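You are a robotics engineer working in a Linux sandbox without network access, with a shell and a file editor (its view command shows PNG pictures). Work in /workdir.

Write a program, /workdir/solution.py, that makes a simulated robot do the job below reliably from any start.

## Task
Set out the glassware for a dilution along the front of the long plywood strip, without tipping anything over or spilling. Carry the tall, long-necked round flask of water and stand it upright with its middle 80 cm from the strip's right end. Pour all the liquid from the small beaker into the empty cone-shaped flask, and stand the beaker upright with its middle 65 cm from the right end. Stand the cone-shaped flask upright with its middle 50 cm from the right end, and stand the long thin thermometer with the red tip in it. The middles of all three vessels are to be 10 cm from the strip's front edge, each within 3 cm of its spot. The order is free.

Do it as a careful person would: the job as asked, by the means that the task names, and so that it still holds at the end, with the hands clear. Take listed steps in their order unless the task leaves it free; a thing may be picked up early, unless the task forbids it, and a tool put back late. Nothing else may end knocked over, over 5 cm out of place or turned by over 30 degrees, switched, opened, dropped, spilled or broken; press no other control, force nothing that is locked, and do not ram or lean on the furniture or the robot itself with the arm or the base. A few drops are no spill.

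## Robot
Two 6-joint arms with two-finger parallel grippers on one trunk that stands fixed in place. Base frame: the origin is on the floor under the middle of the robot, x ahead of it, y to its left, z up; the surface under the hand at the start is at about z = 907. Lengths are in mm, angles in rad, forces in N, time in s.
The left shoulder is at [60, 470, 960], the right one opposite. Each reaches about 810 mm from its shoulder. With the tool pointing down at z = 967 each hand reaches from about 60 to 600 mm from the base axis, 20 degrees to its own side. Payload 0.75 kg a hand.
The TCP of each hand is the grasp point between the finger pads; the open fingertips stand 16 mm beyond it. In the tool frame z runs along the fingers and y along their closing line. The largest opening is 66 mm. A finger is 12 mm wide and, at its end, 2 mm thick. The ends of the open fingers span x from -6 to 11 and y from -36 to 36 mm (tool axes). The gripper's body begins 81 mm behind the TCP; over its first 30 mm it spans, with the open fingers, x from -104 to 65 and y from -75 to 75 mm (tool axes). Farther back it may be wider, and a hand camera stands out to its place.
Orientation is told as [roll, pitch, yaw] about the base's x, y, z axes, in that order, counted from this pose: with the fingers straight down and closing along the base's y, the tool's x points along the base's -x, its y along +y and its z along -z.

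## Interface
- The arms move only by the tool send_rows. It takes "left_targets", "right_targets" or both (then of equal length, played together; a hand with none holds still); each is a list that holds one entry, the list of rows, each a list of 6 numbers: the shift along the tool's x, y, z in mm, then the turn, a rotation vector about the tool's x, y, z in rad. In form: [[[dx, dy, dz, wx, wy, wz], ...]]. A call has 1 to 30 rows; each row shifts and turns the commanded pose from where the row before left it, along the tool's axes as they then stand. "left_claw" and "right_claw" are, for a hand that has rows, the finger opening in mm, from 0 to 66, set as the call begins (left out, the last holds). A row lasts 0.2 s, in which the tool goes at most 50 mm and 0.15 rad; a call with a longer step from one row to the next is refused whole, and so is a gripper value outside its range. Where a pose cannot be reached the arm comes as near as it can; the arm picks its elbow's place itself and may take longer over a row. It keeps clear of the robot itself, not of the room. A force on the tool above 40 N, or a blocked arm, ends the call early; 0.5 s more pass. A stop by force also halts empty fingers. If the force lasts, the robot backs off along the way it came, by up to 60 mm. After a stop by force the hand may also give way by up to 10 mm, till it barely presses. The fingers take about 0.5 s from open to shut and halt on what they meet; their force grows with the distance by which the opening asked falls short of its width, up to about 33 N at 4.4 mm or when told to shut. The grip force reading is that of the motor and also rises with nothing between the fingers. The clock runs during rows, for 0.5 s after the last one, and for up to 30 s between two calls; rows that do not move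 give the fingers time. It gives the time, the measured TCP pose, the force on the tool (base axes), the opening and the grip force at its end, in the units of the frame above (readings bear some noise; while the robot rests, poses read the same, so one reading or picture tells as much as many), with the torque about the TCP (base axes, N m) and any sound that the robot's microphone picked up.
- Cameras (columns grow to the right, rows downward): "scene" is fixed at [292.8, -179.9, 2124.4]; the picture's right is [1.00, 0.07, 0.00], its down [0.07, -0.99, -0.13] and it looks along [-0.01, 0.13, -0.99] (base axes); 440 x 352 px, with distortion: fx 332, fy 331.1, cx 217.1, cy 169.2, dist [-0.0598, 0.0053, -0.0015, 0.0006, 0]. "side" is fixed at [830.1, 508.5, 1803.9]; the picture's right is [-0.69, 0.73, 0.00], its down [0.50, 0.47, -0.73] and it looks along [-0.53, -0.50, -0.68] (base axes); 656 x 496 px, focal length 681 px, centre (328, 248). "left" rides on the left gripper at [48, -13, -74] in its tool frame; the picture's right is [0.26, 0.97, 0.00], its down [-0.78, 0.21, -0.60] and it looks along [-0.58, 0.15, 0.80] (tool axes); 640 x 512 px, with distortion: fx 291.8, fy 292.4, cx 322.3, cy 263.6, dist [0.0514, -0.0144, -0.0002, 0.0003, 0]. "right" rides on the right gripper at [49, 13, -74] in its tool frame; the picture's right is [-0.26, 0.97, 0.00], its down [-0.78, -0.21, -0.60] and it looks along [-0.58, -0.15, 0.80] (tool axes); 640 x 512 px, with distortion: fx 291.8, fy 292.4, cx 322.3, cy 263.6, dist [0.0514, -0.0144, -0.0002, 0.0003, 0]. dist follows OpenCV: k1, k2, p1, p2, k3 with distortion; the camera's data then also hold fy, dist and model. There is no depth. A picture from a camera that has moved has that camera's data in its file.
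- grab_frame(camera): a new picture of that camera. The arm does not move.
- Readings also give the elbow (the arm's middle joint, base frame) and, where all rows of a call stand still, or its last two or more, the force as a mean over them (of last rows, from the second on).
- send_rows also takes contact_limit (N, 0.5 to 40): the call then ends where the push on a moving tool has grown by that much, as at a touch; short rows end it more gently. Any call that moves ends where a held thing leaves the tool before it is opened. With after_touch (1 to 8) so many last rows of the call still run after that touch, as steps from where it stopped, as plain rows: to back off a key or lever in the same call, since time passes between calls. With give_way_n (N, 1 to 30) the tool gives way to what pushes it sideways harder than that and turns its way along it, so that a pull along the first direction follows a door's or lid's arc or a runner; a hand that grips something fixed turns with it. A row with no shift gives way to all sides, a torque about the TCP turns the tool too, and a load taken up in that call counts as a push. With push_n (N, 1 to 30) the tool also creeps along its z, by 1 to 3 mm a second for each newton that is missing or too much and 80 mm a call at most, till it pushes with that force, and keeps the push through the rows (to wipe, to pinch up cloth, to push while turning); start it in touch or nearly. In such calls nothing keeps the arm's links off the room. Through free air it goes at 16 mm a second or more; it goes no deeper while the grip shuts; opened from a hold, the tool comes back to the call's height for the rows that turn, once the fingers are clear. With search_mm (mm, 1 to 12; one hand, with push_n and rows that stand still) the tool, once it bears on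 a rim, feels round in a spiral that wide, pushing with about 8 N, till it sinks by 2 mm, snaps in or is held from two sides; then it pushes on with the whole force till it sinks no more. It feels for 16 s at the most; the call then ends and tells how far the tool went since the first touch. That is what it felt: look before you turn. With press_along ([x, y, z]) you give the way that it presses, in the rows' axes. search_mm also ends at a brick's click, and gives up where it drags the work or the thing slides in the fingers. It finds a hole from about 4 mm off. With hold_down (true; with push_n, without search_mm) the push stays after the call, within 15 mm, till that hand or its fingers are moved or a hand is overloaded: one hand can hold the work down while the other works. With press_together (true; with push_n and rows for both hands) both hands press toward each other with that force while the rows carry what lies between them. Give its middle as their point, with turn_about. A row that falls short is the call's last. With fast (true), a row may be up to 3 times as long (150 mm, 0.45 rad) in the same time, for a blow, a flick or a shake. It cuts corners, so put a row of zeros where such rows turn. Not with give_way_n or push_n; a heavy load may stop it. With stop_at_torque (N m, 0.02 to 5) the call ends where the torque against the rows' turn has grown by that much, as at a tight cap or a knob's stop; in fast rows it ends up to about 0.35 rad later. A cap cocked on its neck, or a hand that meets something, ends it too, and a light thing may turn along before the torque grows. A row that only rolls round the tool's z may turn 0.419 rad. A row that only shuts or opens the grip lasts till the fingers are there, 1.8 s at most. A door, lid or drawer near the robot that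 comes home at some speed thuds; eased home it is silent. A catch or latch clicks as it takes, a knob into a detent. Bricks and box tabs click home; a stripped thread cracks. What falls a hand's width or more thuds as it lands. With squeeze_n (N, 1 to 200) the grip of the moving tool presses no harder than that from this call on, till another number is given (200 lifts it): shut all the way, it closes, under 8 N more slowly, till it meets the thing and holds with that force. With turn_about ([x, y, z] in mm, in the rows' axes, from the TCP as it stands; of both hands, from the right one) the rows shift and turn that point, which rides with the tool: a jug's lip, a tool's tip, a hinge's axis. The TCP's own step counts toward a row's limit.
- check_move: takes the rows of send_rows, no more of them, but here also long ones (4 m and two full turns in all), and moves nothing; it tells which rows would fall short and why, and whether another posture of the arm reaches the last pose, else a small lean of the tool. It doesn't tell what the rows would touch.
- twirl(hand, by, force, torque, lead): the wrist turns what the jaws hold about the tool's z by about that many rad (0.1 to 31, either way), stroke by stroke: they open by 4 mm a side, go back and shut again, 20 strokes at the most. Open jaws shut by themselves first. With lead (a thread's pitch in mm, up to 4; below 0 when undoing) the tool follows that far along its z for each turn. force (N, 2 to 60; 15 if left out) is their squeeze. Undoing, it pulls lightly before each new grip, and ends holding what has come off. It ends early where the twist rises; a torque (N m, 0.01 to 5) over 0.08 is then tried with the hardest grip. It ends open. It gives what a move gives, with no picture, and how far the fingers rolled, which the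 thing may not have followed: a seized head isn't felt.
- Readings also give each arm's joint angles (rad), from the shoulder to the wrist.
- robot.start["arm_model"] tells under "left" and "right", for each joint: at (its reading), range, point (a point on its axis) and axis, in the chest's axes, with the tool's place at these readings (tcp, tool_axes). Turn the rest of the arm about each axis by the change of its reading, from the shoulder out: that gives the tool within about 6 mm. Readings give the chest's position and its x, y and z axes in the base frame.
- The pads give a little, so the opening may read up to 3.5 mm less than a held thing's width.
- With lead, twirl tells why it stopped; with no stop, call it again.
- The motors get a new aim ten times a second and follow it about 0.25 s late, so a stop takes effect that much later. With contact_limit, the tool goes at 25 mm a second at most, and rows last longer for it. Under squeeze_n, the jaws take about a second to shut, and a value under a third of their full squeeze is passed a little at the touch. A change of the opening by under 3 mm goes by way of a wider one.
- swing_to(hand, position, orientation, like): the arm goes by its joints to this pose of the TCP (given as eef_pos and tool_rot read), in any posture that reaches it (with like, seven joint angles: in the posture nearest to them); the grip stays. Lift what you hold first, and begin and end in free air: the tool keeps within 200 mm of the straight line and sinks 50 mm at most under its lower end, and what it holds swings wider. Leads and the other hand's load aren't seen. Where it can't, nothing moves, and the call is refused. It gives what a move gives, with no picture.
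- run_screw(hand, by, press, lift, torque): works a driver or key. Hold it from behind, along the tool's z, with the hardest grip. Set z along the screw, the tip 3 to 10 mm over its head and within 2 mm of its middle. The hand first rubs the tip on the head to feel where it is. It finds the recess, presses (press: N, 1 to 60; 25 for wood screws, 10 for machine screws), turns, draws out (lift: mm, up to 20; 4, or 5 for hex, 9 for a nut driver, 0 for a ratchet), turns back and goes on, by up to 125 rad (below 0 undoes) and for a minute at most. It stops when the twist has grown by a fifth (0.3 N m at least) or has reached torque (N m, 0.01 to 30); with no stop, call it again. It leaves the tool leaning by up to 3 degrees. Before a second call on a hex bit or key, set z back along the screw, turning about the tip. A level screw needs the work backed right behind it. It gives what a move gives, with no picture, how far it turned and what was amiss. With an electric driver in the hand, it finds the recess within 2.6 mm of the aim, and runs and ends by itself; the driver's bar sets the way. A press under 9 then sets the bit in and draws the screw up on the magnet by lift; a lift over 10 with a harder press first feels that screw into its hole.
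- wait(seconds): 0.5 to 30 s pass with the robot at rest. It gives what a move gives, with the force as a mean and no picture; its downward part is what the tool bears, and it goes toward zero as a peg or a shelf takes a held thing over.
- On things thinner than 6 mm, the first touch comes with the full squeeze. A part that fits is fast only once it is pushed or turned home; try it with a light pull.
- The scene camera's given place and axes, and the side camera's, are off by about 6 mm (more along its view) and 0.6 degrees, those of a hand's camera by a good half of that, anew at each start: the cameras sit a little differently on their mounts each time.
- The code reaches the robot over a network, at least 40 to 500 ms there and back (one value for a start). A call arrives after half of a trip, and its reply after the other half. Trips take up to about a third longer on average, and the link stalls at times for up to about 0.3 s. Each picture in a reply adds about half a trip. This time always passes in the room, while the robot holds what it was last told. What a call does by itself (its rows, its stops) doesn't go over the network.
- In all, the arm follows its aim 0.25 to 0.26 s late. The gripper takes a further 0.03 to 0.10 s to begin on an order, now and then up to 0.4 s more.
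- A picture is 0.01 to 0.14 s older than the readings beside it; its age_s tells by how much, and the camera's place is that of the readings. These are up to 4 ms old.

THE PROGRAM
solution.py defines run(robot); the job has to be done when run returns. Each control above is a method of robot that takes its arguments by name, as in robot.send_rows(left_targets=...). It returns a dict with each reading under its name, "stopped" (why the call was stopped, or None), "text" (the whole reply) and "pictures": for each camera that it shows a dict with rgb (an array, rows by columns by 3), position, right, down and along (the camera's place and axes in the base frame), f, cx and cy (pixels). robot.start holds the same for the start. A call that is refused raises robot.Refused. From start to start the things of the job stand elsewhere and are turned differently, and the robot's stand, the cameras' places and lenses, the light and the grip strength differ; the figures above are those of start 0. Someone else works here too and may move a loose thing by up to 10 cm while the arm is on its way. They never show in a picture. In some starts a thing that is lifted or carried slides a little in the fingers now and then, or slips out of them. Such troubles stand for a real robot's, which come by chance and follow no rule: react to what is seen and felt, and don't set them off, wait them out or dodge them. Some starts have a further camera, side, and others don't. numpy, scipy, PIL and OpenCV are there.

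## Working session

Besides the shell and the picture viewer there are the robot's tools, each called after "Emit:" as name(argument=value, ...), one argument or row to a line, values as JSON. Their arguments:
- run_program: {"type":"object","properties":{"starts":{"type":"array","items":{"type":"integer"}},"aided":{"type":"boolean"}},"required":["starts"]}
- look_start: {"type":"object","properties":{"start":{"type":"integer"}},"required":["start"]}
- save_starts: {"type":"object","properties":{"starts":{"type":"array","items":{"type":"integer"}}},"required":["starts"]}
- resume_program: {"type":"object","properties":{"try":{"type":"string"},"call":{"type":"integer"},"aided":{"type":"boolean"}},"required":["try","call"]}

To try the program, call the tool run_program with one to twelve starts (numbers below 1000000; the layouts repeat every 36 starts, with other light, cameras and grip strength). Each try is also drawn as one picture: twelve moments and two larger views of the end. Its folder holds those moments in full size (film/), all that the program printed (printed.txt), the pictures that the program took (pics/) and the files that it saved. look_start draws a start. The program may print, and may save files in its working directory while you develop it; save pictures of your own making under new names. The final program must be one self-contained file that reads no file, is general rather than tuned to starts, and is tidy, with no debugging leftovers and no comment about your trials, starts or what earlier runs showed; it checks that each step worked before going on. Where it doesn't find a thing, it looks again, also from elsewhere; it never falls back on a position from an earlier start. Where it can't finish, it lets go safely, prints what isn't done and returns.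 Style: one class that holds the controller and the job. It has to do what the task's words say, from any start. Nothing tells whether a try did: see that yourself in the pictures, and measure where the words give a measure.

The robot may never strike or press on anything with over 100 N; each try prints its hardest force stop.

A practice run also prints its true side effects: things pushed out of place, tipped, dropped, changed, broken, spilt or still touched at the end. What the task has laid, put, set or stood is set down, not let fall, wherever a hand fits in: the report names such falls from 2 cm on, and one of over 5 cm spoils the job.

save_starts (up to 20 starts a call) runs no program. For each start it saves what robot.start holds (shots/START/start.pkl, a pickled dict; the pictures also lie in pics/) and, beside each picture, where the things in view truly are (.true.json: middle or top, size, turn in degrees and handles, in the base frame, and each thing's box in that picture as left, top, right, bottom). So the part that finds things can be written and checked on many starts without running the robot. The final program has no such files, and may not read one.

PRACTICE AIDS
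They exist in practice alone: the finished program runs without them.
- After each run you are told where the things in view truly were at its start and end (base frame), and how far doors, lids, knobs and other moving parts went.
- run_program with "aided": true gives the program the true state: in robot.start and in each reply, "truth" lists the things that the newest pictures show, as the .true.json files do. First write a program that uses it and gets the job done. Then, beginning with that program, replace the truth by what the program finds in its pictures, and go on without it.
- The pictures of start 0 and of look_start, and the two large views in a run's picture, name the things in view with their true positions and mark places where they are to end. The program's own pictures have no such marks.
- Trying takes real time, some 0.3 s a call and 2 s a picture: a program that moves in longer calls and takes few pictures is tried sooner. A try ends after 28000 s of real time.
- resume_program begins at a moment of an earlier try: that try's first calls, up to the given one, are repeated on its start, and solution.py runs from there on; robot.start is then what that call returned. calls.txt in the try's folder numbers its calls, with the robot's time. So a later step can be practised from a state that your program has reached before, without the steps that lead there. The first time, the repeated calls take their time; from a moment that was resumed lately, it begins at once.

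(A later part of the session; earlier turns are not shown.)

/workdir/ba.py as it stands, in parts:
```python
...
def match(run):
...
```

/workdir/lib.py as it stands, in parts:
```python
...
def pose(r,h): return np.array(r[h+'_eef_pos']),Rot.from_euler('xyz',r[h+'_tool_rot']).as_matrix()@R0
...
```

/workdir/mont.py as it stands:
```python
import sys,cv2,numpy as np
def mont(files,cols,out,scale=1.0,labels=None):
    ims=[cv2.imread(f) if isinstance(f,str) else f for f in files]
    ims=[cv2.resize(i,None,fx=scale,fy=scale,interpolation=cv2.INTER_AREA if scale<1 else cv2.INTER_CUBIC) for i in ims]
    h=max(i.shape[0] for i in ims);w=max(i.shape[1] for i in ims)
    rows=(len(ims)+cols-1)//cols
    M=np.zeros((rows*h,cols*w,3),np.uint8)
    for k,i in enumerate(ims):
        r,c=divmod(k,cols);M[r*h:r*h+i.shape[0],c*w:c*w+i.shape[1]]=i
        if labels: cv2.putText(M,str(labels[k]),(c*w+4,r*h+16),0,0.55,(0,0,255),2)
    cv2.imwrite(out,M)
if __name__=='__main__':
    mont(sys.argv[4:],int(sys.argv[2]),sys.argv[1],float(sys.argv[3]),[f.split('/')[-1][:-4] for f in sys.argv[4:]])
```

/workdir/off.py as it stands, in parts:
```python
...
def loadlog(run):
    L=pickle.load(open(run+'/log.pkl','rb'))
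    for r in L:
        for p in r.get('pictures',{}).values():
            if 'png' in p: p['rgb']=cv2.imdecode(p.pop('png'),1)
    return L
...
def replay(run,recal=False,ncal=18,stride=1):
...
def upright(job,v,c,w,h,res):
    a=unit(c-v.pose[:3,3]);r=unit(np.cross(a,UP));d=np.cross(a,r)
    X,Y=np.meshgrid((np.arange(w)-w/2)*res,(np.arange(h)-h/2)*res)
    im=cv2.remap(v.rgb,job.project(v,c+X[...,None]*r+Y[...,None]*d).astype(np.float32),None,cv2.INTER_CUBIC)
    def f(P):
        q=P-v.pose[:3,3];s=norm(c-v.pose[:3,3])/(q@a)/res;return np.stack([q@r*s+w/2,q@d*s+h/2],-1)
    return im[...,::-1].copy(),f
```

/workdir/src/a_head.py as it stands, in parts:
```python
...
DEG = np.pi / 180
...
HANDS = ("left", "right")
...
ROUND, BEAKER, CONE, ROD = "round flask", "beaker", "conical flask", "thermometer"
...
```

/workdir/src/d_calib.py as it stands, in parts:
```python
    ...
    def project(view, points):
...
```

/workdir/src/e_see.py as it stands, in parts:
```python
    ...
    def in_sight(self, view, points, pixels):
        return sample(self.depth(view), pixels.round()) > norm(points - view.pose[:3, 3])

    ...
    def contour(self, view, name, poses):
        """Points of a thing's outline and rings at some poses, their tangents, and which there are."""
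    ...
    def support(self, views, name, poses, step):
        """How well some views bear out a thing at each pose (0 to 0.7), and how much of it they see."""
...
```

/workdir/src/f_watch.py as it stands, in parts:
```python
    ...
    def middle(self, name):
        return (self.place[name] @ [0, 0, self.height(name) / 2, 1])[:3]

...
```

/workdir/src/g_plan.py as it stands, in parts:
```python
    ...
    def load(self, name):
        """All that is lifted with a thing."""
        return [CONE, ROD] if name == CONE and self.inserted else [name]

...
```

Emit:
run_program(
  starts=[1,2,3],
  aided=true,
)

```text
start 1: the program ran to its end; ended at 444 s after 303 calls; force stops 0; side effects: none; picture: runs/010_start1/film.png
truly, at the start (base frame, mm): small beaker middle [369.0, 8.0, 944.0], turned 66.0 degrees; conical flask middle [507.0, -179.0, 979.0], turned 61.0 degrees; plywood front strip top [421.0, 15.0, 907.0], turned -90.0 degrees; measuring flask middle [357.0, 329.0, 1012.0], turned -115.0 degrees; lab thermometer middle [406.0, -404.0, 912.0], turned -155.0 degrees; white data connector middle [564.0, -518.0, 910.0], turned -85.0 degrees
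truly, at the end (base frame, mm): small beaker middle [389.0, 26.0, 944.0], turned 41.0 degrees; conical flask middle [388.0, -123.0, 979.0], turned 76.0 degrees; plywood front strip top [421.0, 15.0, 907.0], turned -90.0 degrees; measuring flask middle [386.0, 176.0, 1012.0], turned -127.0 degrees; lab thermometer middle [406.0, -404.0, 912.0], turned -155.0 degrees; white data connector middle [564.0, -518.0, 910.0], turned -85.0 degrees
truly, parts that move: stir knob turns from 0 (shut) to 270 (open) degrees: 0 at the start, 0 to 0 on the way, 0 at the end; heat knob turns from 0 (shut) to 270 (open) degrees: 0 at the start, 0 to 0 on the way, 0 at the end; hotplate power switch turns from -12 (shut) to 12 (open) degrees: 12 at the start, 12 to 12 on the way, 12 at the end
Setback: not where it was: thermometer
Setback: not where it was: thermometer
Setback: not where it was: thermometer
Setback: not where it was: thermometer
Setback: no step has a free way
Setback: no step has a free way
Setback: no step has a free way
Setback: no step has a free way
Setback: no step has a free way
Setback: no step has a free way
Setback: no step has a free way
Setback: no step has a free way
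Setback: no step has a free way
Setback: no step has a free way
Setback: no step has a free way
Setback: no step has a free way
Not done: the thermometer does not stand where it should.

start 2: the program ran to its end; ended at 447 s after 327 calls; force stops 3, the hardest at 40 N; side effects: none; picture: runs/010_start2/film.png
truly, at the start (base frame, mm): small beaker middle [372.0, 42.0, 944.0], turned 38.0 degrees; conical flask middle [422.0, -124.0, 979.0], turned 87.0 degrees; plywood front strip top [371.0, 65.0, 907.0], turned -90.0 degrees; measuring flask middle [309.0, 373.0, 1012.0], turned -155.0 degrees; lab thermometer middle [436.0, -368.0, 912.0], turned -94.0 degrees; white data connector middle [514.0, -468.0, 910.0], turned -85.0 degrees; paper label middle [651.0, 455.0, 921.0], turned -90.0 degrees
truly, at the end (base frame, mm): small beaker middle [341.0, 76.0, 944.0], turned 24.0 degrees; conical flask middle [339.0, -74.0, 979.0], turned 104.0 degrees; plywood front strip top [371.0, 65.0, 907.0], turned -90.0 degrees; measuring flask middle [334.0, 231.0, 1012.0], turned 178.0 degrees; lab thermometer middle [328.0, -77.0, 1060.0], turned -174.0 degrees; white data connector middle [514.0, -468.0, 910.0], turned -85.0 degrees; paper label middle [651.0, 455.0, 921.0], turned -90.0 degrees
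truly, parts that move: stir knob turns from 0 (shut) to 270 (open) degrees: 0 at the start, 0 to 0 on the way, 0 at the end; heat knob turns from 0 (shut) to 270 (open) degrees: 0 at the start, 0 to 0 on the way, 0 at the end; hotplate power switch turns from -12 (shut) to 12 (open) degrees: 12 at the start, 12 to 12 on the way, 12 at the end
Setback: not where it was: thermometer
Setback: not where it was: thermometer
Setback: a move ended early: stopped in row 1 (right hand): the force on the tool passed its limit at 40 N (the readings are from after the stop); the commanded pose is now the measured one
Setback: a move ended early: stopped in row 1 (right hand): the force on the tool passed its limit at 40 N (the readings are from after the stop); the commanded pose is now the measured one
Setback: a move ended early: stopped in row 1 (right hand): the force on the tool passed its limit at 40 N (the readings are from after the stop); the commanded pose is now the measured one
The glassware is set out.

start 3: the program ran to its end; ended at 294 s after 259 calls; force stops 0; side effects: none; picture: runs/010_start3/film.png
truly, at the start (base frame, mm): small beaker middle [435.0, 62.0, 944.0], turned -15.0 degrees; conical flask middle [505.0, -103.0, 979.0], turned -56.0 degrees; plywood front strip top [421.0, 65.0, 907.0], turned -90.0 degrees; measuring flask middle [534.0, 425.0, 1012.0], turned -2.0 degrees; lab thermometer middle [413.0, -299.0, 912.0], turned 134.0 degrees; white data connector middle [564.0, -468.0, 910.0], turned -85.0 degrees
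truly, at the end (base frame, mm): small beaker middle [389.0, 77.0, 944.0], turned -38.0 degrees; conical flask middle [389.0, -74.0, 979.0], turned -47.0 degrees; plywood front strip top [421.0, 65.0, 907.0], turned -90.0 degrees; measuring flask middle [389.0, 228.0, 1012.0], turned -34.0 degrees; lab thermometer middle [381.0, -67.0, 1060.0], turned 133.0 degrees; white data connector middle [564.0, -468.0, 910.0], turned -85.0 degrees
truly, parts that move: hotplate power switch turns from -12 (shut) to 12 (open) degrees: 12 at the start, 12 to 12 on the way, 12 at the end; stir knob turns from 0 (shut) to 270 (open) degrees: 0 at the start, 0 to 0 on the way, 0 at the end; heat knob turns from 0 (shut) to 270 (open) degrees: 0 at the start, 0 to 0 on the way, 0 at the end; vial drawer of the chromatograph slides from 0 (shut) to 110 (open) mm: 0 at the start, 0 to 0 on the way, 0 at the end; clamp jaw turns from -3 (shut) to 25 (open) degrees: -0.8 at the start, -0.8 to -0.8 on the way, -0.8 at the end; chromatograph power switch turns from -12 (shut) to 12 (open) degrees: 12 at the start, 12 to 12 on the way, 12 at the end
Setback: the round flask has slid in the fingers
Setback: not where it was: round flask
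The glassware is set out.
```

```bash
ls /workdir/runs
```

```text
003_start0
004_start0
004_start3
005_start0
006_start0
007_start0
008_start0
009_start0
010_start1
010_start2
010_start3
```

```bash
cd /workdir && ls -la --time-style=full-iso runs/010_*/{solution.py,notes.txt} | awk '{print $7,$9}'; grep -v drive runs/010_start1/notes.txt | sed "s/('scene', 'side', 'left', 'right')/ALL/; s/('left', 'right')/LR/" | cut -c1-150 | head -150
```

```text
15:46:40.428531750 runs/010_start1/notes.txt
15:30:11.646452002 runs/010_start1/solution.py
15:47:02.939837854 runs/010_start2/notes.txt
15:30:10.743293756 runs/010_start2/solution.py
15:42:38.389717755 runs/010_start3/notes.txt
15:30:09.923172174 runs/010_start3/solution.py
32 46s find conical flask 18 [ 509.2  -179.28  906.85] [np.float64(0.53), np.float64(0.13), np.float64(0.13)]
32 46s find beaker 18 [371.52   9.   906.85] [np.float64(0.47), np.float64(0.22), np.float64(0.18)]
32 46s find round flask 18 [360.28 329.8  906.85] [np.float64(0.34), np.float64(0.11), np.float64(0.1)]
32 46s find thermometer 18 [ 542.78 -341.2   911.35] [np.float64(0.51), np.float64(0.38), np.float64(0.36)]
37 72s check conical flask ('scene', 'right', 'left', 'side') [-2. -1.] 0.46 [-1.92 -0.96] 0.46   true-est [-2.  0. -0.]
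37 72s check beaker ('scene', 'right', 'left', 'side') [-1.  -0.6] 0.47 [-0.96 -0.58] 0.47   true-est [-3. -1.  1.]
37 72s check round flask ('scene', 'right', 'left', 'side') [ 1.4 -1. ] 0.38 [ 1.54 -0.96] 0.38   true-est [-3. -1.  0.]
37 72s check thermometer ('scene', 'right', 'left', 'side') [-1. -1.] 0.4 [-0.96 -0.96] 0.4   true-est [-1. -0.  1.]
37 72s STEP beaker right 30.0 True
42 80s check conical flask ('scene', 'right', 'left', 'side') [ 0.4 -1. ] 0.39 [ 0.38 -0.96] 0.39   true-est [-2.  0. -0.]
42 80s check beaker ('scene', 'right', 'left', 'side') [-1.  0.] 0.46 [-0.96  0.  ] 0.47   true-est [-3. -1.  1.]
42 80s check round flask ('scene', 'right', 'left', 'side') [ 1.6 -0.6] 0.42 [ 1.92 -0.96] 0.42   true-est [-3. -1.  0.]
42 80s check thermometer ('scene', 'right', 'left', 'side') [-0.57 -0.04] 0.35 [-0.58 -0.58] 0.35   true-est [-1. -0.  1.]
45 85s check conical flask LR [-2.8  4.4] 0.21 [-2.93  4.37] 0.21   true-est [-2.  0. -0.]
45 85s check beaker LR [0. 0.] 0.42 [0. 0.] 0.42   true-est [-3. -1.  1.]
45 85s check round flask LR [ 1.6 -1.4] 0.43 [ 1.54 -1.34] 0.43   true-est [-3. -1.  0.]
45 85s check thermometer LR [ 0.27 12.93] 0.07 [ 0.38 19.25] 0.07   true-est [-1. -0.  1.]
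50 95s find thermometer 4 [ 656.08 -137.72  911.35] [np.float64(0.35), np.float64(0.3), np.float64(0.27)]   true-est [-1. -0.  1.]
50 95s SETBACK not where it was: thermometer
56 102s check conical flask ('scene', 'right', 'left', 'side') [-1.8 -1. ] 0.46 [-1.54 -0.96] 0.46   true-est [-2.  0. -0.]
56 102s check beaker ('scene', 'right', 'left', 'side') [-0.6 -0.4] 0.47 [-0.58 -0.38] 0.47   true-est [-3. -1.  1.]
56 102s check round flask ('scene', 'right', 'left', 'side') [ 1.4 -0.6] 0.39 [ 1.34 -0.58] 0.39   true-est [-3. -1.  0.]
56 102s check thermometer ('scene', 'right', 'left', 'side') [7.1  4.36] 0.32 [ 5.04 93.36] 0.36   true-est [-254. -416.    1.]
56 102s STEP beaker right 30.0 True
61 110s check conical flask ('scene', 'right', 'left', 'side') [-0.9 -1. ] 0.39 [-0.48 -0.96] 0.39   true-est [-2.  0. -0.]
61 110s check beaker ('scene', 'right', 'left', 'side') [-1.1 -0.4] 0.47 [-1.44 -0.38] 0.47   true-est [-3. -1.  1.]
61 110s check round flask ('scene', 'right', 'left', 'side') [ 1.4 -0.8] 0.41 [ 1.34 -0.77] 0.41   true-est [-3. -1.  0.]
61 110s check thermometer ('scene', 'right', 'left', 'side') [ 6.5  -0.44] 0.33 [  4.56 105.36] 0.37   true-est [-254. -416.    1.]
64 115s check conical flask LR [-3.5  6.4] 0.22 [-3.22  6.19] 0.22   true-est [-2.  0. -0.]
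64 115s check beaker LR [-0.6  0. ] 0.42 [-0.58  0.  ] 0.42   true-est [-3. -1.  1.]
64 115s check round flask LR [ 1.6 -1.5] 0.43 [ 1.54 -1.44] 0.43   true-est [-3. -1.  0.]
64 115s check thermometer LR [3.6  0.96] 0.33 [-0.38 56.78] 0.38   true-est [-254. -416.    1.]
67 119s check conical flask LR [-3.8  2.1] 0.24 [-4.8  2.4] 0.24   true-est [-2.  0. -0.]
67 119s check beaker LR [2. 1.] 0.4 [1.92 0.96] 0.4   true-est [-2. -1.  1.]
67 119s check round flask LR [ 1.9 -1.1] 0.49 [ 1.82 -1.06] 0.49   true-est [-3. -1.  0.]
67 119s check thermometer LR [3.5  5.56] 0.2 [  1.2  104.98] 0.37   true-est [-254. -416.    1.]
72 129s find thermometer 4 [582.4  140.42 911.35] [np.float64(0.36), np.float64(0.36), np.float64(0.33)]   true-est [-254. -416.    1.]
72 129s SETBACK not where it was: thermometer
78 138s check conical flask ('scene', 'right', 'left', 'side') [-1.6 -1. ] 0.46 [-1.54 -0.96] 0.46   true-est [-2.  0. -0.]
78 138s check beaker ('scene', 'right', 'left', 'side') [-1.5 -1. ] 0.47 [-1.44 -0.96] 0.47   true-est [-3. -1.  1.]
78 138s check round flask ('scene', 'right', 'left', 'side') [1.4 0. ] 0.38 [ 1.34 -0.38] 0.38   true-est [-3. -1.  0.]
78 138s check thermometer ('scene', 'right', 'left', 'side') [ 5.6 -9.2] 0.34 [ 81.22 107.18] 0.37   true-est [-177. -394.    1.]
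78 138s STEP beaker right 30.0 True
83 145s check conical flask ('scene', 'right', 'left', 'side') [ 0.4 -1. ] 0.4 [ 0.38 -0.96] 0.4   true-est [-2.  0. -0.]
83 145s check beaker ('scene', 'right', 'left', 'side') [-1.9 -0.6] 0.47 [-1.82 -0.58] 0.47   true-est [-3. -1.  1.]
83 145s check round flask ('scene', 'right', 'left', 'side') [ 1.4 -0.6] 0.42 [ 1.34 -0.58] 0.42   true-est [-3. -1.  0.]
83 145s check thermometer ('scene', 'right', 'left', 'side') [4.3 9.2] 0.31 [ 80.64 118.08] 0.37   true-est [-177. -394.    1.]
88 157s find thermometer 6 [583.12 204.95 911.35] [np.float64(0.39), np.float64(0.37), np.float64(0.36)]   true-est [-177. -394.    1.]
88 157s SETBACK not where it was: thermometer
93 162s check conical flask ('scene', 'right', 'left', 'side') [-0.6 -1. ] 0.46 [-0.58 -0.96] 0.46   true-est [-2.  0. -0.]
93 162s check beaker ('scene', 'right', 'left', 'side') [-1. -1.] 0.47 [-0.96 -0.96] 0.47   true-est [-3. -1.  1.]
93 162s check round flask ('scene', 'right', 'left', 'side') [ 1.6 -0.6] 0.39 [ 1.44 -0.58] 0.39   true-est [-3. -1.  0.]
93 162s check thermometer ('scene', 'right', 'left', 'side') [0.5  6.77] 0.37 [ 78.96 -38.02] 0.37   true-est [-178. -759.    1.]
93 162s STEP beaker right 30.0 True
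98 169s check conical flask ('scene', 'right', 'left', 'side') [ 0.4 -1. ] 0.4 [ 0.   -0.96] 0.4   true-est [-2.  0. -0.]
98 169s check beaker ('scene', 'right', 'left', 'side') [-1.9 -0.6] 0.47 [-1.82 -0.58] 0.47   true-est [-3. -1.  1.]
98 169s check round flask ('scene', 'right', 'left', 'side') [0.6 0.4] 0.42 [0.96 0.  ] 0.42   true-est [-3. -1.  0.]
98 169s check thermometer ('scene', 'right', 'left', 'side') [-0.6   2.37] 0.35 [  79.82 -118.85] 0.37   true-est [-178. -759.    1.]
101 174s check conical flask LR [-2.9  6.4] 0.21 [-2.64  6.  ] 0.21   true-est [-2.  0. -0.]
101 174s check beaker LR [-1.6 -0.6] 0.41 [-1.82 -0.58] 0.41   true-est [-3. -1.  1.]
101 174s check round flask LR [ 1.6 -1.4] 0.44 [ 1.54 -1.06] 0.44   true-est [-3. -1.  0.]
101 174s check thermometer LR [-1.   2.5] 0.37 [ -0.58 -27.6 ] 0.38   true-est [-178. -759.    1.]
104 178s check conical flask LR [-3.8  1.9] 0.23 [-3.65  1.82] 0.23   true-est [-2.  0. -0.]
104 178s check beaker LR [2.1 0.6] 0.4 [2.02 0.58] 0.4   true-est [-2. -1.  1.]
104 178s check round flask LR [ 1.9 -0.8] 0.49 [ 1.82 -0.77] 0.49   true-est [-3. -1.  0.]
104 178s check thermometer LR [-0.4 -8.2] 0.3 [ 81.6  -99.84] 0.34   true-est [-178. -759.    1.]
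107 182s check conical flask LR [-3.9  8. ] 0.22 [-4.37 10.94] 0.22   true-est [-2.  0. -0.]
107 182s check beaker LR [0.4 0. ] 0.3 [0.38 0.  ] 0.3   true-est [-3. -1.  1.]
107 182s check round flask LR [ 1.9 -0.6] 0.5 [ 2.02 -0.58] 0.5   true-est [-3. -1.  0.]
107 182s check thermometer LR [0.  3.5] 0.32 [  82.37 -119.23] 0.34   true-est [-178. -759.    1.]
111 188s check conical flask LR [-3.9  8.8] 0.21 [-3.22  9.02] 0.21   true-est [-2.  0. -0.]
111 188s check round flask LR [1.5 0. ] 0.49 [1.82 0.  ] 0.49   true-est [-3. -1.  0.]
111 188s check thermometer LR [-0.6   8.01] 0.4 [0.   8.64] 0.4   true-est [-178. -759.    1.]
111 188s hold beaker 4.17 0.36 4.01 0.36   true-est [-3. -2.  2.]
116 192s check conical flask ('scene', 'right', 'left', 'side') [-0.4  0.4] 0.44 [-0.38  0.38] 0.44   true-est [-2.  0. -0.]
116 192s check round flask ('scene', 'right', 'left', 'side') [ 1.6 -0.6] 0.42 [ 1.54 -0.58] 0.42   true-est [-3. -1.  0.]
116 192s check thermometer ('scene', 'right', 'left', 'side') [-1.4   4.93] 0.36 [ 78.96 -36.38] 0.42   true-est [-178. -759.    1.]
116 192s hold beaker 4.53 0.41 4.33 0.41   true-est [-3. -1.  3.]
121 197s check conical flask ('scene', 'right', 'left', 'side') [0.4 0. ] 0.38 [0.38 0.  ] 0.38   true-est [-2.  0. -0.]
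121 197s check round flask ('scene', 'right', 'left', 'side') [ 1.6 -0.6] 0.42 [ 1.92 -0.58] 0.42   true-est [-3. -1.  0.]
121 197s check thermometer ('scene', 'right', 'left', 'side') [0.2 4.9] 0.34 [ 79.44 -74.74] 0.39   true-est [-178. -759.    1.]
121 197s hold beaker 4.31 0.35 4.37 0.35   true-est [-3. -1.  2.]
126 205s check conical flask ('scene', 'right', 'left', 'side') [0.8 2.1] 0.38 [0.58 2.4 ] 0.38   true-est [-2.  0. -0.]
126 205s check round flask ('scene', 'right', 'left', 'side') [ 1.4 -0.4] 0.42 [ 1.54 -0.58] 0.42   true-est [-3. -1.  0.]
126 205s check thermometer ('scene', 'right', 'left', 'side') [-1.    7.13] 0.35 [ 79.44 -69.55] 0.36   true-est [-178. -759.    1.]
126 205s hold beaker 3.64 0.39 3.31 0.39   true-est [-2. -1.  2.]
133 232s tint 0.65 0.28
138 234s check conical flask ('scene', 'right', 'left', 'side') [ 0.4 -1.5] 0.35 [ 0.77 -1.82] 0.35   true-est [-3. -1. -0.]
138 234s check round flask ('scene', 'right', 'left', 'side') [ 1.4 -0.4] 0.43 [ 1.34 -0.38] 0.43   true-est [-3. -1.  0.]
138 234s check thermometer ('scene', 'right', 'left', 'side') [-0.4  5.3] 0.36 [  79.44 -117.12] 0.36   true-est [-178. -759.    1.]
138 234s hold beaker 2.24 0.42 2.32 0.42   true-est [-4.  0.  2.]
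143 240s check conical flask ('scene', 'right', 'left', 'side') [-0.2 -1.5] 0.39 [-0.58 -1.44] 0.39   true-est [-3. -1. -0.]
143 240s check round flask ('scene', 'right', 'left', 'side') [ 1.4 -0.4] 0.43 [ 1.34 -0.38] 0.43   true-est [-3. -1.  0.]
143 240s check thermometer ('scene', 'right', 'left', 'side') [-1.4   6.13] 0.4 [  4.94 -76.08] 0.39   true-est [-178. -759.    1.]
143 240s hold beaker 1.93 0.36 1.94 0.36   true-est [-4. -1.  0.]
154 260s check conical flask ('scene', 'right', 'left', 'side') [-0.4 -1. ] 0.43 [-0.38 -0.96] 0.43   true-est [-3. -1. -0.]
154 260s check beaker ('scene', 'right', 'left', 'side') [-1.9  0. ] 0.43 [-1.82  0.  ] 0.43   true-est [-3. -1.  1.]
154 260s check round flask ('scene', 'right', 'left', 'side') [ 1.4 -0.8] 0.39 [ 1.54 -0.58] 0.39   true-est [-3. -1.  0.]
154 260s check thermometer ('scene', 'right', 'left', 'side') [1.1  2.96] 0.38 [ 78.58 -37.92] 0.37   true-est [-178. -759.    1.]
154 260s STEP conical flask right 30.0 False
159 266s check conical flask ('scene', 'right', 'left', 'side') [ 0.6 -2.5] 0.41 [ 0.58 -2.4 ] 0.41   true-est [-3. -1. -0.]
159 266s check beaker ('scene', 'right', 'left', 'side') [-1.9  0. ] 0.43 [-1.82  0.38] 0.43   true-est [-3. -1.  1.]
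159 266s check round flask ('scene', 'right', 'left', 'side') [ 2.  -0.6] 0.42 [ 1.92 -0.58] 0.42   true-est [-3. -1.  0.]
159 266s check thermometer ('scene', 'right', 'left', 'side') [ 0.   -4.54] 0.35 [ 78.96 -30.77] 0.34   true-est [-178. -759.    1.]
162 272s check conical flask LR [-1. -1.] 0.42 [-0.96 -0.96] 0.42   true-est [-3. -1. -0.]
162 272s check beaker LR [-1.9  1.3] 0.34 [-1.82  1.25] 0.34   true-est [-3. -1.  1.]
162 272s check round flask LR [ 2.1 -1. ] 0.51 [ 2.02 -1.06] 0.51   true-est [-3. -1.  0.]
162 272s check thermometer LR [-0.4 -4.6] 0.39 [ -0.38 -88.75] 0.43   true-est [-178. -759.    1.]
165 275s check conical flask LR [1.2 0.2] 0.37 [1.92 0.96] 0.37   true-est [-2. -0. -0.]
165 275s check beaker LR [-2.1  2.1] 0.34 [-2.4  2.4] 0.34   true-est [-3. -1.  1.]
165 275s check round flask LR [ 1.9 -0.6] 0.51 [ 1.82 -0.58] 0.51   true-est [-3. -1.  0.]
165 275s check thermometer LR [-0.6 -6.8] 0.32 [  -0.58 -114.43] 0.41   true-est [-178. -759.    1.]
170 288s find thermometer 4 [693.36 396.46 911.35] [np.float64(0.43), np.float64(0.41), np.float64(0.36)]   true-est [-178. -759.    1.]
170 288s SETBACK not where it was: thermometer
176 295s check conical flask ('scene', 'right', 'left', 'side') [0. 0.] 0.42 [0. 0.] 0.42   true-est [-2. -0. -0.]
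176 295s check beaker ('scene', 'right', 'left', 'side') [-1.9  0. ] 0.43 [-1.82  0.  ] 0.43   true-est [-3. -1.  1.]
176 295s check round flask ('scene', 'right', 'left', 'side') [ 1.6 -0.6] 0.38 [ 1.44 -0.58] 0.38   true-est [-3. -1.  0.]
176 295s check thermometer ('scene', 'right', 'left', 'side') [-12.25   2.03] 0.35 [-5.62  2.78] 0.26   true-est [-268. -652.    1.]
176 295s STEP conical flask right 30.0 False
181 301s check conical flask ('scene', 'right', 'left', 'side') [ 0.1 -1.5] 0.41 [ 0.1  -1.82] 0.41   true-est [-2. -0. -0.]
181 301s check beaker ('scene', 'right', 'left', 'side') [-2.1  0.4] 0.43 [-2.02  0.58] 0.43   true-est [-3. -1.  1.]
181 301s check round flask ('scene', 'right', 'left', 'side') [ 1.6 -0.4] 0.42 [ 1.54 -0.38] 0.42   true-est [-3. -1.  0.]
181 301s check thermometer ('scene', 'right', 'left', 'side') [-12.05   2.43] 0.34 [-5.62  2.64] 0.23   true-est [-268. -652.    1.]
184 307s check conical flask LR [-0.2 -0.6] 0.4 [-0.19 -0.58] 0.4   true-est [-2. -0. -0.]
184 307s check beaker LR [-1.9  1.3] 0.33 [-1.82  0.86] 0.33   true-est [-3. -1.  1.]
184 307s check round flask LR [ 1.9 -0.9] 0.51 [ 2.02 -1.06] 0.51   true-est [-3. -1.  0.]
184 307s check thermometer LR [-13.05  -5.77] 0.35 [ 0.58 36.58] 0.35   true-est [-268. -652.    1.]
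187 310s check conical flask LR [1.7 1.1] 0.36 [2.02 1.44] 0.36   true-est [-2. -0. -0.]
187 310s check beaker LR [-1.9  1.3] 0.33 [-1.82  1.25] 0.33   true-est [-3. -1.  1.]
187 310s check round flask LR [ 2.1 -1.1] 0.5 [ 2.02 -1.06] 0.5   true-est [-3. -1.  0.]
187 310s check thermometer LR [ 2.5  -3.75] 0.34 [ 3.07 33.12] 0.4   true-est [-268. -652.    1.]
191 316s check beaker LR [-1.9  0.5] 0.33 [-1.82  0.48] 0.33   true-est [-3. -1.  1.]
191 316s check round flask LR [ 2.1 -1.1] 0.5 [ 2.02 -0.96] 0.5   true-est [-3. -1.  0.]
191 316s check thermometer LR [-12.45   2.13] 0.33 [ 2.21 28.75] 0.36   true-est [-268. -652.    1.]
191 316s hold conical flask 3.92 0.36 4.04 0.36   true-est [-2.  1.  2.]
196 320s check beaker ('scene', 'right', 'left', 'side') [-0.4 -0.8] 0.44 [-0.38 -0.77] 0.44   true-est [-3. -1.  1.]
196 320s check round flask ('scene', 'right', 'left', 'side') [ 1.6 -0.6] 0.43 [ 1.54 -0.19] 0.43   true-est [-3. -1.  0.]
196 320s check thermometer ('scene', 'right', 'left', 'side') [-12.05   2.03] 0.34 [-5.62  2.78] 0.26   true-est [-268. -652.    1.]
196 320s hold conical flask 1.54 0.35 11.64 0.36   true-est [-2.  1.  0.]
201 325s check beaker ('scene', 'right', 'left', 'side') [-0.6  1. ] 0.47 [-0.58  0.96] 0.47   true-est [-3. -1.  1.]
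201 325s check round flask ('scene', 'right', 'left', 'side') [ 1.6 -0.4] 0.4 [ 1.54 -0.38] 0.4   true-est [-3. -1.  0.]
201 325s check thermometer ('scene', 'right', 'left', 'side') [-12.05   1.43] 0.3 [-83.52  58.56] 0.24   true-est [-268. -652.    1.]
201 325s hold conical flask 4.87 0.35 10.47 0.36   true-est [-3.  0.  0.]
211 342s check conical flask ('scene', 'right', 'left', 'side') [-0.4 -0.4] 0.44 [ 0.   -0.38] 0.44   true-est [-3. -1. -0.]
211 342s check beaker ('scene', 'right', 'left', 'side') [-1.1 -0.4] 0.38 [-1.06 -0.77] 0.38   true-est [-3. -1.  1.]
211 342s check round flask ('scene', 'right', 'left', 'side') [ 1.4 -0.4] 0.38 [ 1.34 -0.38] 0.38   true-est [-3. -1.  0.]
211 342s check thermometer ('scene', 'right', 'left', 'side') [-12.25   1.83] 0.36 [-6.    2.59] 0.26   true-est [-268. -652.    1.]
211 342s STEP round flask left 30.0 False
216 348s check conical flask ('scene', 'right', 'left', 'side') [-0.4 -0.4] 0.46 [ 0.   -0.38] 0.46   true-est [-3. -1. -0.]
216 348s check beaker ('scene', 'right', 'left', 'side') [-1.4 -0.5] 0.41 [-1.34 -0.1 ] 0.41   true-est [-3. -1.  1.]
```

View /workdir/runs/010_start3/film.png

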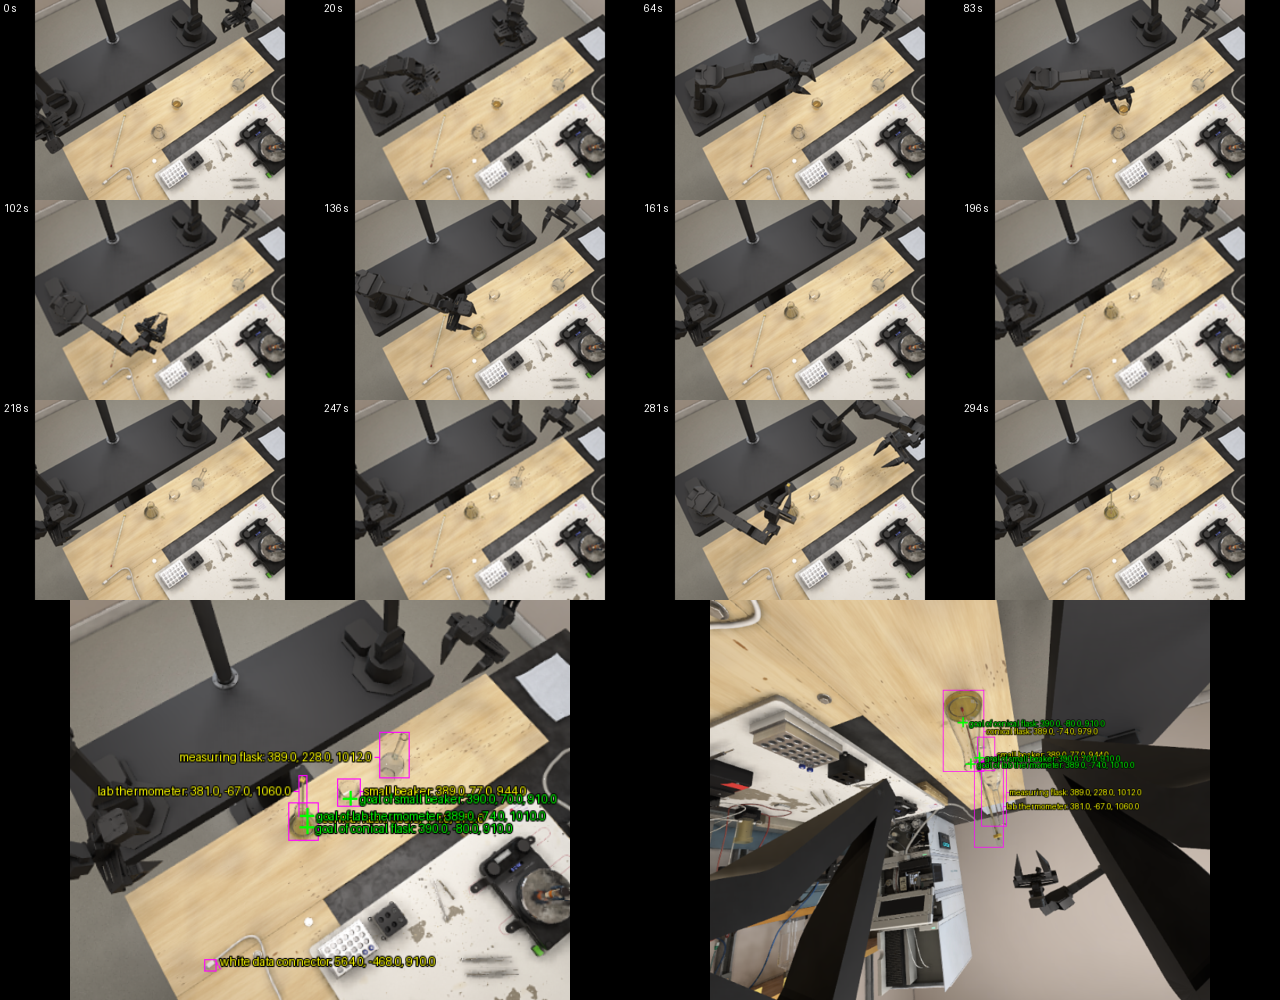

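```bash
cd /workdir && cat > show.py <<'E'
"""show.py run [from to] : compact notes"""
import sys,re
run=sys.argv[1];rng=list(map(int,sys.argv[2:4]))
for l in open(f'/workdir/runs/{run}/notes.txt'):
    l=l.strip();m=re.match(r'(drive )?(\d+)',l)
    if not m: print(l[:150]);continue
    k=int(m[2])
    l=re.sub(r"np.float64\(([-\d.]+)\)",r"\1",l);l=re.sub(r"\('scene'[^)]*\)","ALL",l).replace("('left', 'right')","LR").replace('conical flask','cone').replace('round flask','round').replace('thermometer','rod')
    l=re.sub(r' +',' ',l).replace('. ',' ').replace('.]',']').replace('[ ','[').replace(' ]',']').replace('true-est','T')
    if rng:
        if rng[0]<=k<=rng[1] and (len(sys.argv)<5 or re.search(sys.argv[4],l)): print(l[:170])
    elif not m[1] and ' check ' not in l: print(l[:150])
E
python3 show.py 010_start2; echo; python3 show.py 010_start3
```

```text
32 38s find cone 18 [429.46 -128.21 905.36] [0.56, 0.12, 0.12]
32 38s find beaker 18 [380.42 39.22 905.36] [0.45, 0.18, 0.15]
32 38s find round 18 [321.35 369.94 905.36] [0.39, 0.12, 0.1]
32 38s find rod 18 [452.42 -223 909.86] [0.47, 0.36, 0.34]
37 64s STEP beaker right 30.0 True
50 82s find rod 4 [613.16 14.04 909.86] [0.38, 0.36, 0.31] T [-3 4 2]
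50 82s SETBACK not where it was: rod
56 90s STEP beaker right 30.0 True
77 115s hold beaker 3.37 0.36 3.76 0.36 T [-9 2 2]
82 118s hold beaker 2.76 0.34 1.85 0.34 T [-8 2 3]
87 122s hold beaker 2.82 0.37 2.96 0.37 T [-8 2 3]
92 128s hold beaker 2.78 0.36 3.09 0.37 T [-7 2 2]
99 152s tint 0.64 0.28
104 154s hold beaker 2.44 0.37 2.37 0.37 T [-9 3 3]
109 158s hold beaker 3.18 0.32 2.42 0.32 T [-9 2 2]
120 176s STEP cone right 30.0 False
135 193s hold cone 1.76 0.38 2.0 0.37 T [-5 4 2]
140 196s hold cone 1.25 0.38 3.35 0.38 T [-6 3 1]
150 210s STEP round left 30.0 False
163 227s find rod 4 [452.8 -224.61 909.86] [0.54, 0.52, 0.5] T [-182 -532 2]
163 227s SETBACK not where it was: rod
169 234s STEP round left 30.0 False
184 250s hold round 4.71 0.23 9.69 0.28 T [-16 4 3]
189 253s hold round 1.08 0.27 0.88 0.27 T [-12 3 -2]
194 257s hold round 2.75 0.3 11.58 0.32 T [-11 3 -0]
204 269s STEP rod right 30.0 False
222 294s SETBACK a move ended early: stopped in row 1 (right hand): the force on the tool passed its limit at 40 N (the readings are from after the st
230 306s STEP rod right 30.0 False
248 331s SETBACK a move ended early: stopped in row 1 (right hand): the force on the tool passed its limit at 40 N (the readings are from after the st
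256 344s STEP rod right 30.0 False
274 368s SETBACK a move ended early: stopped in row 1 (right hand): the force on the tool passed its limit at 40 N (the readings are from after the st
282 382s STEP rod right 30.0 False
306 416s hold rod 4.06 0.39 3.68 0.39 T [-9 3 1]
311 421s hold rod 1.73 0.37 0.68 0.37 T [-8 2 2]
316 425s hold rod 2.64 0.33 3.22 0.33 T [-8 1 1]
327 446s stands right 0 0.33

32 34s find cone 18 [505.88 -99.75 907.03] [0.55, 0.13, 0.14]
32 34s find beaker 18 [435.06 64.52 907.03] [0.47, 0.18, 0.17]
32 34s find round 18 [532.99 427.06 907.03] [0.37, 0.13, 0.12]
32 34s find rod 18 [519.77 -402.76 911.53] [0.52, 0.34, 0.38]
37 59s STEP beaker right 30.0 True
55 77s hold beaker 4.06 0.32 4.16 0.31 T [-1 -2 1]
60 79s hold beaker 4.03 0.39 4.15 0.39 T [-1 -3 3]
65 83s hold beaker 4.14 0.43 4.32 0.43 T [-1 -2 2]
70 88s hold beaker 2.99 0.41 3.29 0.41 T [-1 -3 1]
77 112s tint 0.44 0.21
82 114s hold beaker 3.21 0.41 3.09 0.41 T [-0 -3 1]
87 117s hold beaker 2.32 0.33 3.53 0.33 T [-0 -2 0]
97 131s STEP cone right 30.0 False
112 146s hold cone 3.91 0.36 12.7 0.35 T [-2 -2 1]
117 149s hold cone 3.36 0.38 6.38 0.38 T [-4 -6 0]
127 161s STEP round left 30.0 False
142 175s hold round 3.33 0.34 3.0 0.34 T [1 -2 0]
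147 178s hold round 8.18 0.1 18.52 0.21 T [7 3 -21]
147 178s SETBACK the round has slid in the fingers
152 182s hold round 2.78 0.23 2.36 0.23 T [8 1 -3]
157 185s hold round 6.69 0.25 7.27 0.25 T [8 -1 -2]
167 196s STEP rod right 30.0 False
180 212s find round 4 [402.71 234.2 907.03] [0.41, 0.11, 0.12] T [12 6 -0]
180 212s SETBACK not where it was: round
186 218s STEP round left 30.0 False
201 232s hold round 4.1 0.29 5.71 0.32 T [-1 -0 1]
206 234s hold round 3.79 0.33 3.83 0.33 T [-1 1 0]
217 247s STEP rod right 30.0 False
240 274s hold rod 3.24 0.49 3.0 0.49 T [-0 -2 -3]
245 277s hold rod 4.02 0.49 3.78 0.49 T [-2 -2 1]
250 281s hold rod 3.02 0.49 2.65 0.49 T [0 -4 -0]
259 294s stands right 0 0.51
```

```bash
cd /workdir && python3 show.py 010_start2 212 226 'drive|rod|SET'; python3 show.py 010_start2 292 305 'drive'; echo;  python3 show.py 010_start3 136 180 'drive.*left|round|SET'; python3 - <<'E'
from off import *
L=loadlog('runs/010_start2');print({k:v for k,v in L[222].items() if k not in ('truth',)})
for r in ('010_start1','010_start2','010_start3'):
    c=pickle.load(open(f'runs/{r}/cal.pkl','rb'))
    for h in HANDS: e=c['errors'][h];print(r,h,e[:3]/DEG,e[3:6],e[6:12]/DEG,e[12:15]/DEG,e[15:])
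    print({k:(v[:3]/DEG,v[3:]) for k,v in c['slack'].items()})
E
```

```text
213 283s check rod LR [0.07 1.94] 0.43 [15.22 -0.58] 0.35 T [6 5 2]
drive 214 right [421 -422 970] [-0.5 0.2 -1.2] [-7 -1 12 4 -7 -4] [2.2, -0.8, 5.8] 65.5
216 286s check rod LR [-0.6 1.05] 0.4 [0 0.96] 0.4 T [-3 5 2]
drive 217 right [435 -422 922] [0.7 0.4 -1.5] [-7 3 9 4 -5 -2] [0.5, 1.1, 5.9] 65.5
drive 218 right [436 -422 921] [1.3 -0 1.2] [-7 -1 8 2 -4 -2] [7.8, 1.7, 2.5] 65.5
drive 219 right [436 -423 921] [1.8 -0.4 5.4] [-8 -5 5 4 0 -4] [2.7, -0.3, 21.2] 66.0
221 292s check rod LR [-1 -2.41] 0.32 [0.38 -2.21] 0.32 T [-3 5 2]
222 294s SETBACK a move ended early: stopped in row 1 (right hand): the force on the tool passed its limit at 40 N (the readings are from after the stop); the commanded p
drive 224 right [432 -422 1169] [-0.8 -0.1 4.1] [-1 -2 -6 1 3 -1] [-14.6, -2.4, -13.9] 65.7
drive 226 left [337 395 1209] [4.3 1.6 -3.2] [2 13 1 3 -0 5] [-11.0, -0.8, -12.4] 66.0
drive 226 right [332 -387 1227] [-0.8 0.1 2.8] [-2 -4 -10 4 4 4] [9.0, -0.2, 7.6] 65.7
drive 292 right [427 -421 971] [-1.8 0.6 -0.8] [4 -9 -8 -4 7 6] [1.6, 0.4, 5.7] 65.9
drive 295 right [428 -422 921] [0.3 -0.8 -2] [3 -6 -7 -4 6 6] [1.4, 1.0, 5.8] 65.9
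drive 296 right [429 -422 921] [0.6 -0.7 2.1] [3 -12 -9 -4 8 6] [8.0, -0.5, 17.0] 65.9
drive 300 right [425 -421 939] [0.4 0.4 0.2] [4 -12 -5 -3 2 6] [0.9, -0.3, -9.6] 9.6
drive 302 right [335 -68 1296] [-0.6 5.7 -4.1] [5 2 -11 -12 6 -2] [-3.5, -17.9, -10.4] 9.6
drive 302 left [332 383 1242] [0.8 0.2 -2.7] [3 32 12 12 -4 12] [1.3, -1.4, 4.6] 66.0

drive 136 left [535 428 1078] [0.8 1 -0.8] [2 7 -6 -5 2 7] [-13.4, 0.4, -3.7] 66.1
138 171s check round LR [2.1 0.4] 0.3 [2.02 0.38] 0.3 T [0 -2 -0]
drive 140 left [535 429 1093] [-1 0.2 -5.1] [2 10 -3 -4 5 8] [2.1, -1.1, -12.4] 20.4
142 175s hold round 3.33 0.34 3.0 0.34 T [1 -2 0]
drive 143 left [467 335 1102] [0.6 2 3.7] [4 5 -2 0 -2 9] [13.9, -2.4, 5.2] 20.8
147 178s hold round 8.18 0.1 18.52 0.21 T [7 3 -21]
147 178s SETBACK the round has slid in the fingers
drive 148 left [435 289 1112] [-0.6 0.4 -3.9] [3 6 2 4 -1 2] [14.3, -5.6, 1.0] 20.6
152 182s hold round 2.78 0.23 2.36 0.23 T [8 1 -3]
drive 153 left [393 225 1113] [0.3 0.4 -2.6] [5 8 4 -1 -1 6] [-8.4, 8.5, -11.8] 20.6
157 185s hold round 6.69 0.25 7.27 0.25 T [8 -1 -2]
drive 158 left [394 224 1102] [0.7 -0.7 2.3] [5 10 -2 0 3 5] [11.4, -6.1, 6.7] 20.5
drive 159 left [392 224 1101] [-0.6 -0.8 5.2] [3 4 0 -0 -1 9] [10.1, -8.0, 7.5] 20.5
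drive 162 left [364 244 1169] [-0.6 -1.4 1.9] [3 7 3 -2 -4 5] [-6.7, 7.1, -9.9] 65.5
drive 163 left [341 392 1216] [0.2 -1.2 1.8] [1 6 0 -2 -6 4] [-9.8, -2.3, -13.2] 65.5
167 196s check round ALL [9.2 7.6] 0.34 [11.42 7.44] 0.37 T [12 6 -0]
drive 168 left [337 386 1233] [-2.2 -0.5 1.7] [-1 3 -2 0 -3 2] [9.1, -1.4, 7.9] 65.5
172 201s check round ALL [9.2 8.4] 0.39 [11.04 7.63] 0.42 T [12 6 -0]
175 204s check round LR [-7.4 9.2] 0.15 [12.77 6.38] 0.43 T [12 6 -0]
drive 176 left [282 268 1191] [1.4 0.6 -1.8] [1 6 -2 1 -1 7] [-6.4, 7.0, -9.8] 65.5
drive 178 left [345 401 1204] [0 -0 0.7] [1 6 -3 2 -2 3] [-9.5, -2.0, -12.8] 65.5
drive 180 left [335 386 1234] [-1.2 -0.3 0.9] [1 4 -3 1 -0 1] [11.3, -0.4, 9.9] 65.5
180 212s find round 4 [402.71 234.2 907.03] [0.41, 0.11, 0.12] T [12 6 -0]
180 212s SETBACK not where it was: round
{'stopped': 'stopped in row 1 (right hand): the force on the tool passed its limit at 40 N (the readings are from after the stop); the commanded pose is now the measured one', 'text': "t: 293.5\nleft_eef_pos: [324.6, 389.9, 1231.2]\nleft_tool_rot: [-0.035, -0.717, -1.463]\nleft_ft_force: [1.3, -1.1, 0.8]\nleft_mean force: [6.1, 0.48, 3.25]\nleft_moment: [0.1, -0.11, 0.14]\nleft_grip_width: 66.0\nleft_gripper_force: 0.0\nleft_joint angles: [-0.195, -0.243, 0.0, 1.415, 0.78, 1.957, -1.36]\nleft_elbow: [47.9, 468.8, 1267.0]\nright_eef_pos: [432.0, -418.3, 923.7]\nright_tool_rot: [0.017, 0.002, -1.654]\nright_ft_force: [2.7, -0.1, 1.0]\nright_mean force: [-1.65, -0.03, 20.66]\nright_moment: [0.1, -0.08, -0.03]\nright_grip_width: 46.8\nright_gripper_force: 0.2\nright_joint angles: [0.14, 0.136, 0.0, 1.868, -0.002, 1.121, 1.794]\nright_elbow: [159.5, -455.7, 1247.8]\nright joints allow a turn about the tool's z of: [1.222, -4.712]\nchest position: [-0.0, 0.1,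 960.0]\nchest axes: [[1.0, 0.0001, -0.0001], [-0.0001, 1.0, 0.0], [0.0001, 0.0, 1.0]]\nstops so far: 1, the hardest at 40 N\nstopped in row 1 (right hand): the force on the tool passed its limit at 40 N (the readings are from after the stop); the commanded pose is now the measured one", 't': 293.5, 'left_eef_pos': [324.6, 389.9, 1231.2], 'left_tool_rot': [-0.035, -0.717, -1.463], 'left_ft_force': [1.3, -1.1, 0.8], 'left_mean force': [6.1, 0.48, 3.25], 'left_moment': [0.1, -0.11, 0.14], 'left_grip_width': 66.0, 'left_gripper_force': 0.0, 'left_joint angles': [-0.195, -0.243, 0.0, 1.415, 0.78, 1.957, -1.36], 'left_elbow': [47.9, 468.8, 1267.0], 'right_eef_pos': [432.0, -418.3, 923.7], 'right_tool_rot': [0.017, 0.002, -1.654], 'right_ft_force': [2.7, -0.1, 1.0], 'right_mean force': [-1.65, -0.03, 20.66], 'right_moment': [0.1, -0.08, -0.03], 'right_grip_width': 46.8, 'right_gripper_force': 0.2, 'right_joint angles': [0.14, 0.136, 0.0, 1.868, -0.002, 1.121, 1.794], 'right_elbow': [159.5, -455.7, 1247.8], "right joints allow a turn about the tool's z of": [1.222, -4.712], 'chest position': [-0.0, 0.1, 960.0], 'chest axes': [[1.0, 0.0001, -0.0001], [-0.0001, 1.0, 0.0], [0.0001, 0.0, 1.0]], 'stops so far': '1, the hardest at 40 N', 'stopped in row 1 (right hand)': 'the force on the tool passed its limit at 40 N (the readings are from after the stop); the commanded pose is now the measured one', 'pictures': {}, 'call': ('send_rows', {'right_targets': [[[0.0, 0.0, 0.0, -0.0, 0.0, -0.0], [0.0, 0.0, 0.0, -0.0, 0.0, -0.0], [0.0, 0.0, 0.0, -0.0, 0.0, -0.0], [0.0, 0.0, 0.0, -0.0, 0.0, -0.0], [0.0, 0.0, 0.0, -0.0, 0.0, -0.0]]], 'right_claw': 0.0, 'squeeze_n': 30.0})}
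010_start1 left [ 0.39  0.68 -0.01] [-0.46 -1.15  1.49] [-1.   -0.36 -0.34  3.09 -0.72 -0.11] [-0.14 -0.01 -0.04] [ 2.94 -1.94 -1.85]
010_start1 right [ 0.34  0.5  -0.  ] [ 0.95  1.26 -1.46] [-0.38 -0.19 -0.4   0.72  0.2   0.47] [-0.23  0.03  0.02] [ 0.56  1.3  -3.95]
{'scene': (array([ 0.01, -0.18, -0.01]), array([-4.72, -0.79,  0.01])), 'side': (array([-0.31,  0.12, -0.34]), array([ 0.28, -0.21, -0.28]))}
010_start2 left [ 0.05  1.24 -0.  ] [-1.96 -0.23  0.97] [-0.34 -0.12 -0.97 -0.55 -2.89 -0.64] [0.08 0.13 0.09] [ 0.38 -2.3  -7.73]
010_start2 right [ 0.06  0.91 -0.01] [2.49 1.51 0.74] [-0.72 -0.39  0.01 -0.07  0.15 -0.65] [ 0.18 -0.21 -0.17] [ 0.55  0.15 -6.75]
{'scene': (array([-0.27,  0.21, -0.39]), array([ -4.25,  -2.25, -12.51])), 'side': (array([-0.09,  0.01, -0.98]), array([-0.57, -9.25, -2.86]))}
010_start3 left [0.   0.21 0.01] [ 1.31  0.98 -0.26] [ 0.52 -0.09 -0.3  -0.87  1.2   1.13] [0.04 0.03 0.05] [-0.63 -2.29  3.18]
010_start3 right [ 0.3  -0.2  -0.01] [-0.13 -2.07  0.91] [-0.98  0.26  0.06  3.56 -0.74  0.93] [-0.09  0.2   0.17] [-1.09 -0.79  3.57]
{'scene': (array([ 0.42, -0.93,  0.51]), array([-7.08,  6.5 , -2.53])), 'side': (array([-0.01,  0.05, -0.31]), array([-3.55,  3.3 , -3.33]))}
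```

```bash
cd /workdir && cat mont.py && cat >> off.py <<'E'
TN={ROUND:'measuring flask',BEAKER:'small beaker',CONE:'conical flask',ROD:'lab thermometer'}
def state(job,run,call,L=None):
    """restore the job's beliefs as of a call"""
    ex=pickle.load(open(run+'/cal.pkl','rb'))['extra']
    e=[x for x in ex if x['call']>=call][0]
    job.place=dict(e['place']);job.goal=e['goal'];job.strip=e['strip'];job.lost=set(e['lost']);job.poured=e['poured'];job.inserted=e['inserted'];job.held=e['held'] and SimpleNamespace(**e['held'])
    if L: job.reading=[r for r in L[:call+1] if 't' in r][-1]
def at(V,*calls): return [v for v in V if v.call in calls]
def draw(job,v,name,pose,im,f,col=(0,0,255)):
    p,_,s=job.contour(v,name,pose[None]);ok=job.in_sight(v,p,job.project(v,p))[0]
    for x,o in zip(f(p[0])[s[0]>0],ok[s[0]>0]): cv2.circle(im,tuple((x*16).astype(int)),14,col if o else (255,0,0),-1,cv2.LINE_AA,4)
E
cat > t12.py <<'E'
from off import *
run='runs/010_start1';job,V,L=replay(run);state(job,run,37)
ims=[]
for v in at(V,34,35,36,37,44,45,47,49,50):
    im,f=upright(job,v,job.middle(ROD),380,300,1.0);cv2.putText(im,f'{v.call} {v.camera} %s'%(np.ravel(job.support([v],ROD,job.place[ROD][None],2)),),(3,14),0,.5,(255,0,255));ims.append(im)
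for v in at(V,45):
    im=v.rgb[...,::-1].copy();draw(job,v,ROD,job.place[ROD],im,lambda p:job.project(v,p));ims.append(cv2.resize(im,(380,300)))
while len(ims)%3: ims.append(0*ims[0])
cv2.imwrite('tmp/a.png',np.vstack([np.hstack(ims[i:i+3]) for i in range(0,len(ims),3)]))
E
python3 t12.py
```

```text
import sys,cv2,numpy as np
def mont(files,cols,out,scale=1.0,labels=None):
    ims=[cv2.imread(f) if isinstance(f,str) else f for f in files]
    ims=[cv2.resize(i,None,fx=scale,fy=scale,interpolation=cv2.INTER_AREA if scale<1 else cv2.INTER_CUBIC) for i in ims]
    h=max(i.shape[0] for i in ims);w=max(i.shape[1] for i in ims)
    rows=(len(ims)+cols-1)//cols
    M=np.zeros((rows*h,cols*w,3),np.uint8)
    for k,i in enumerate(ims):
        r,c=divmod(k,cols);M[r*h:r*h+i.shape[0],c*w:c*w+i.shape[1]]=i
        if labels: cv2.putText(M,str(labels[k]),(c*w+4,r*h+16),0,0.55,(0,0,255),2)
    cv2.imwrite(out,M)
if __name__=='__main__':
    mont(sys.argv[4:],int(sys.argv[2]),sys.argv[1],float(sys.argv[3]),[f.split('/')[-1][:-4] for f in sys.argv[4:]])
```

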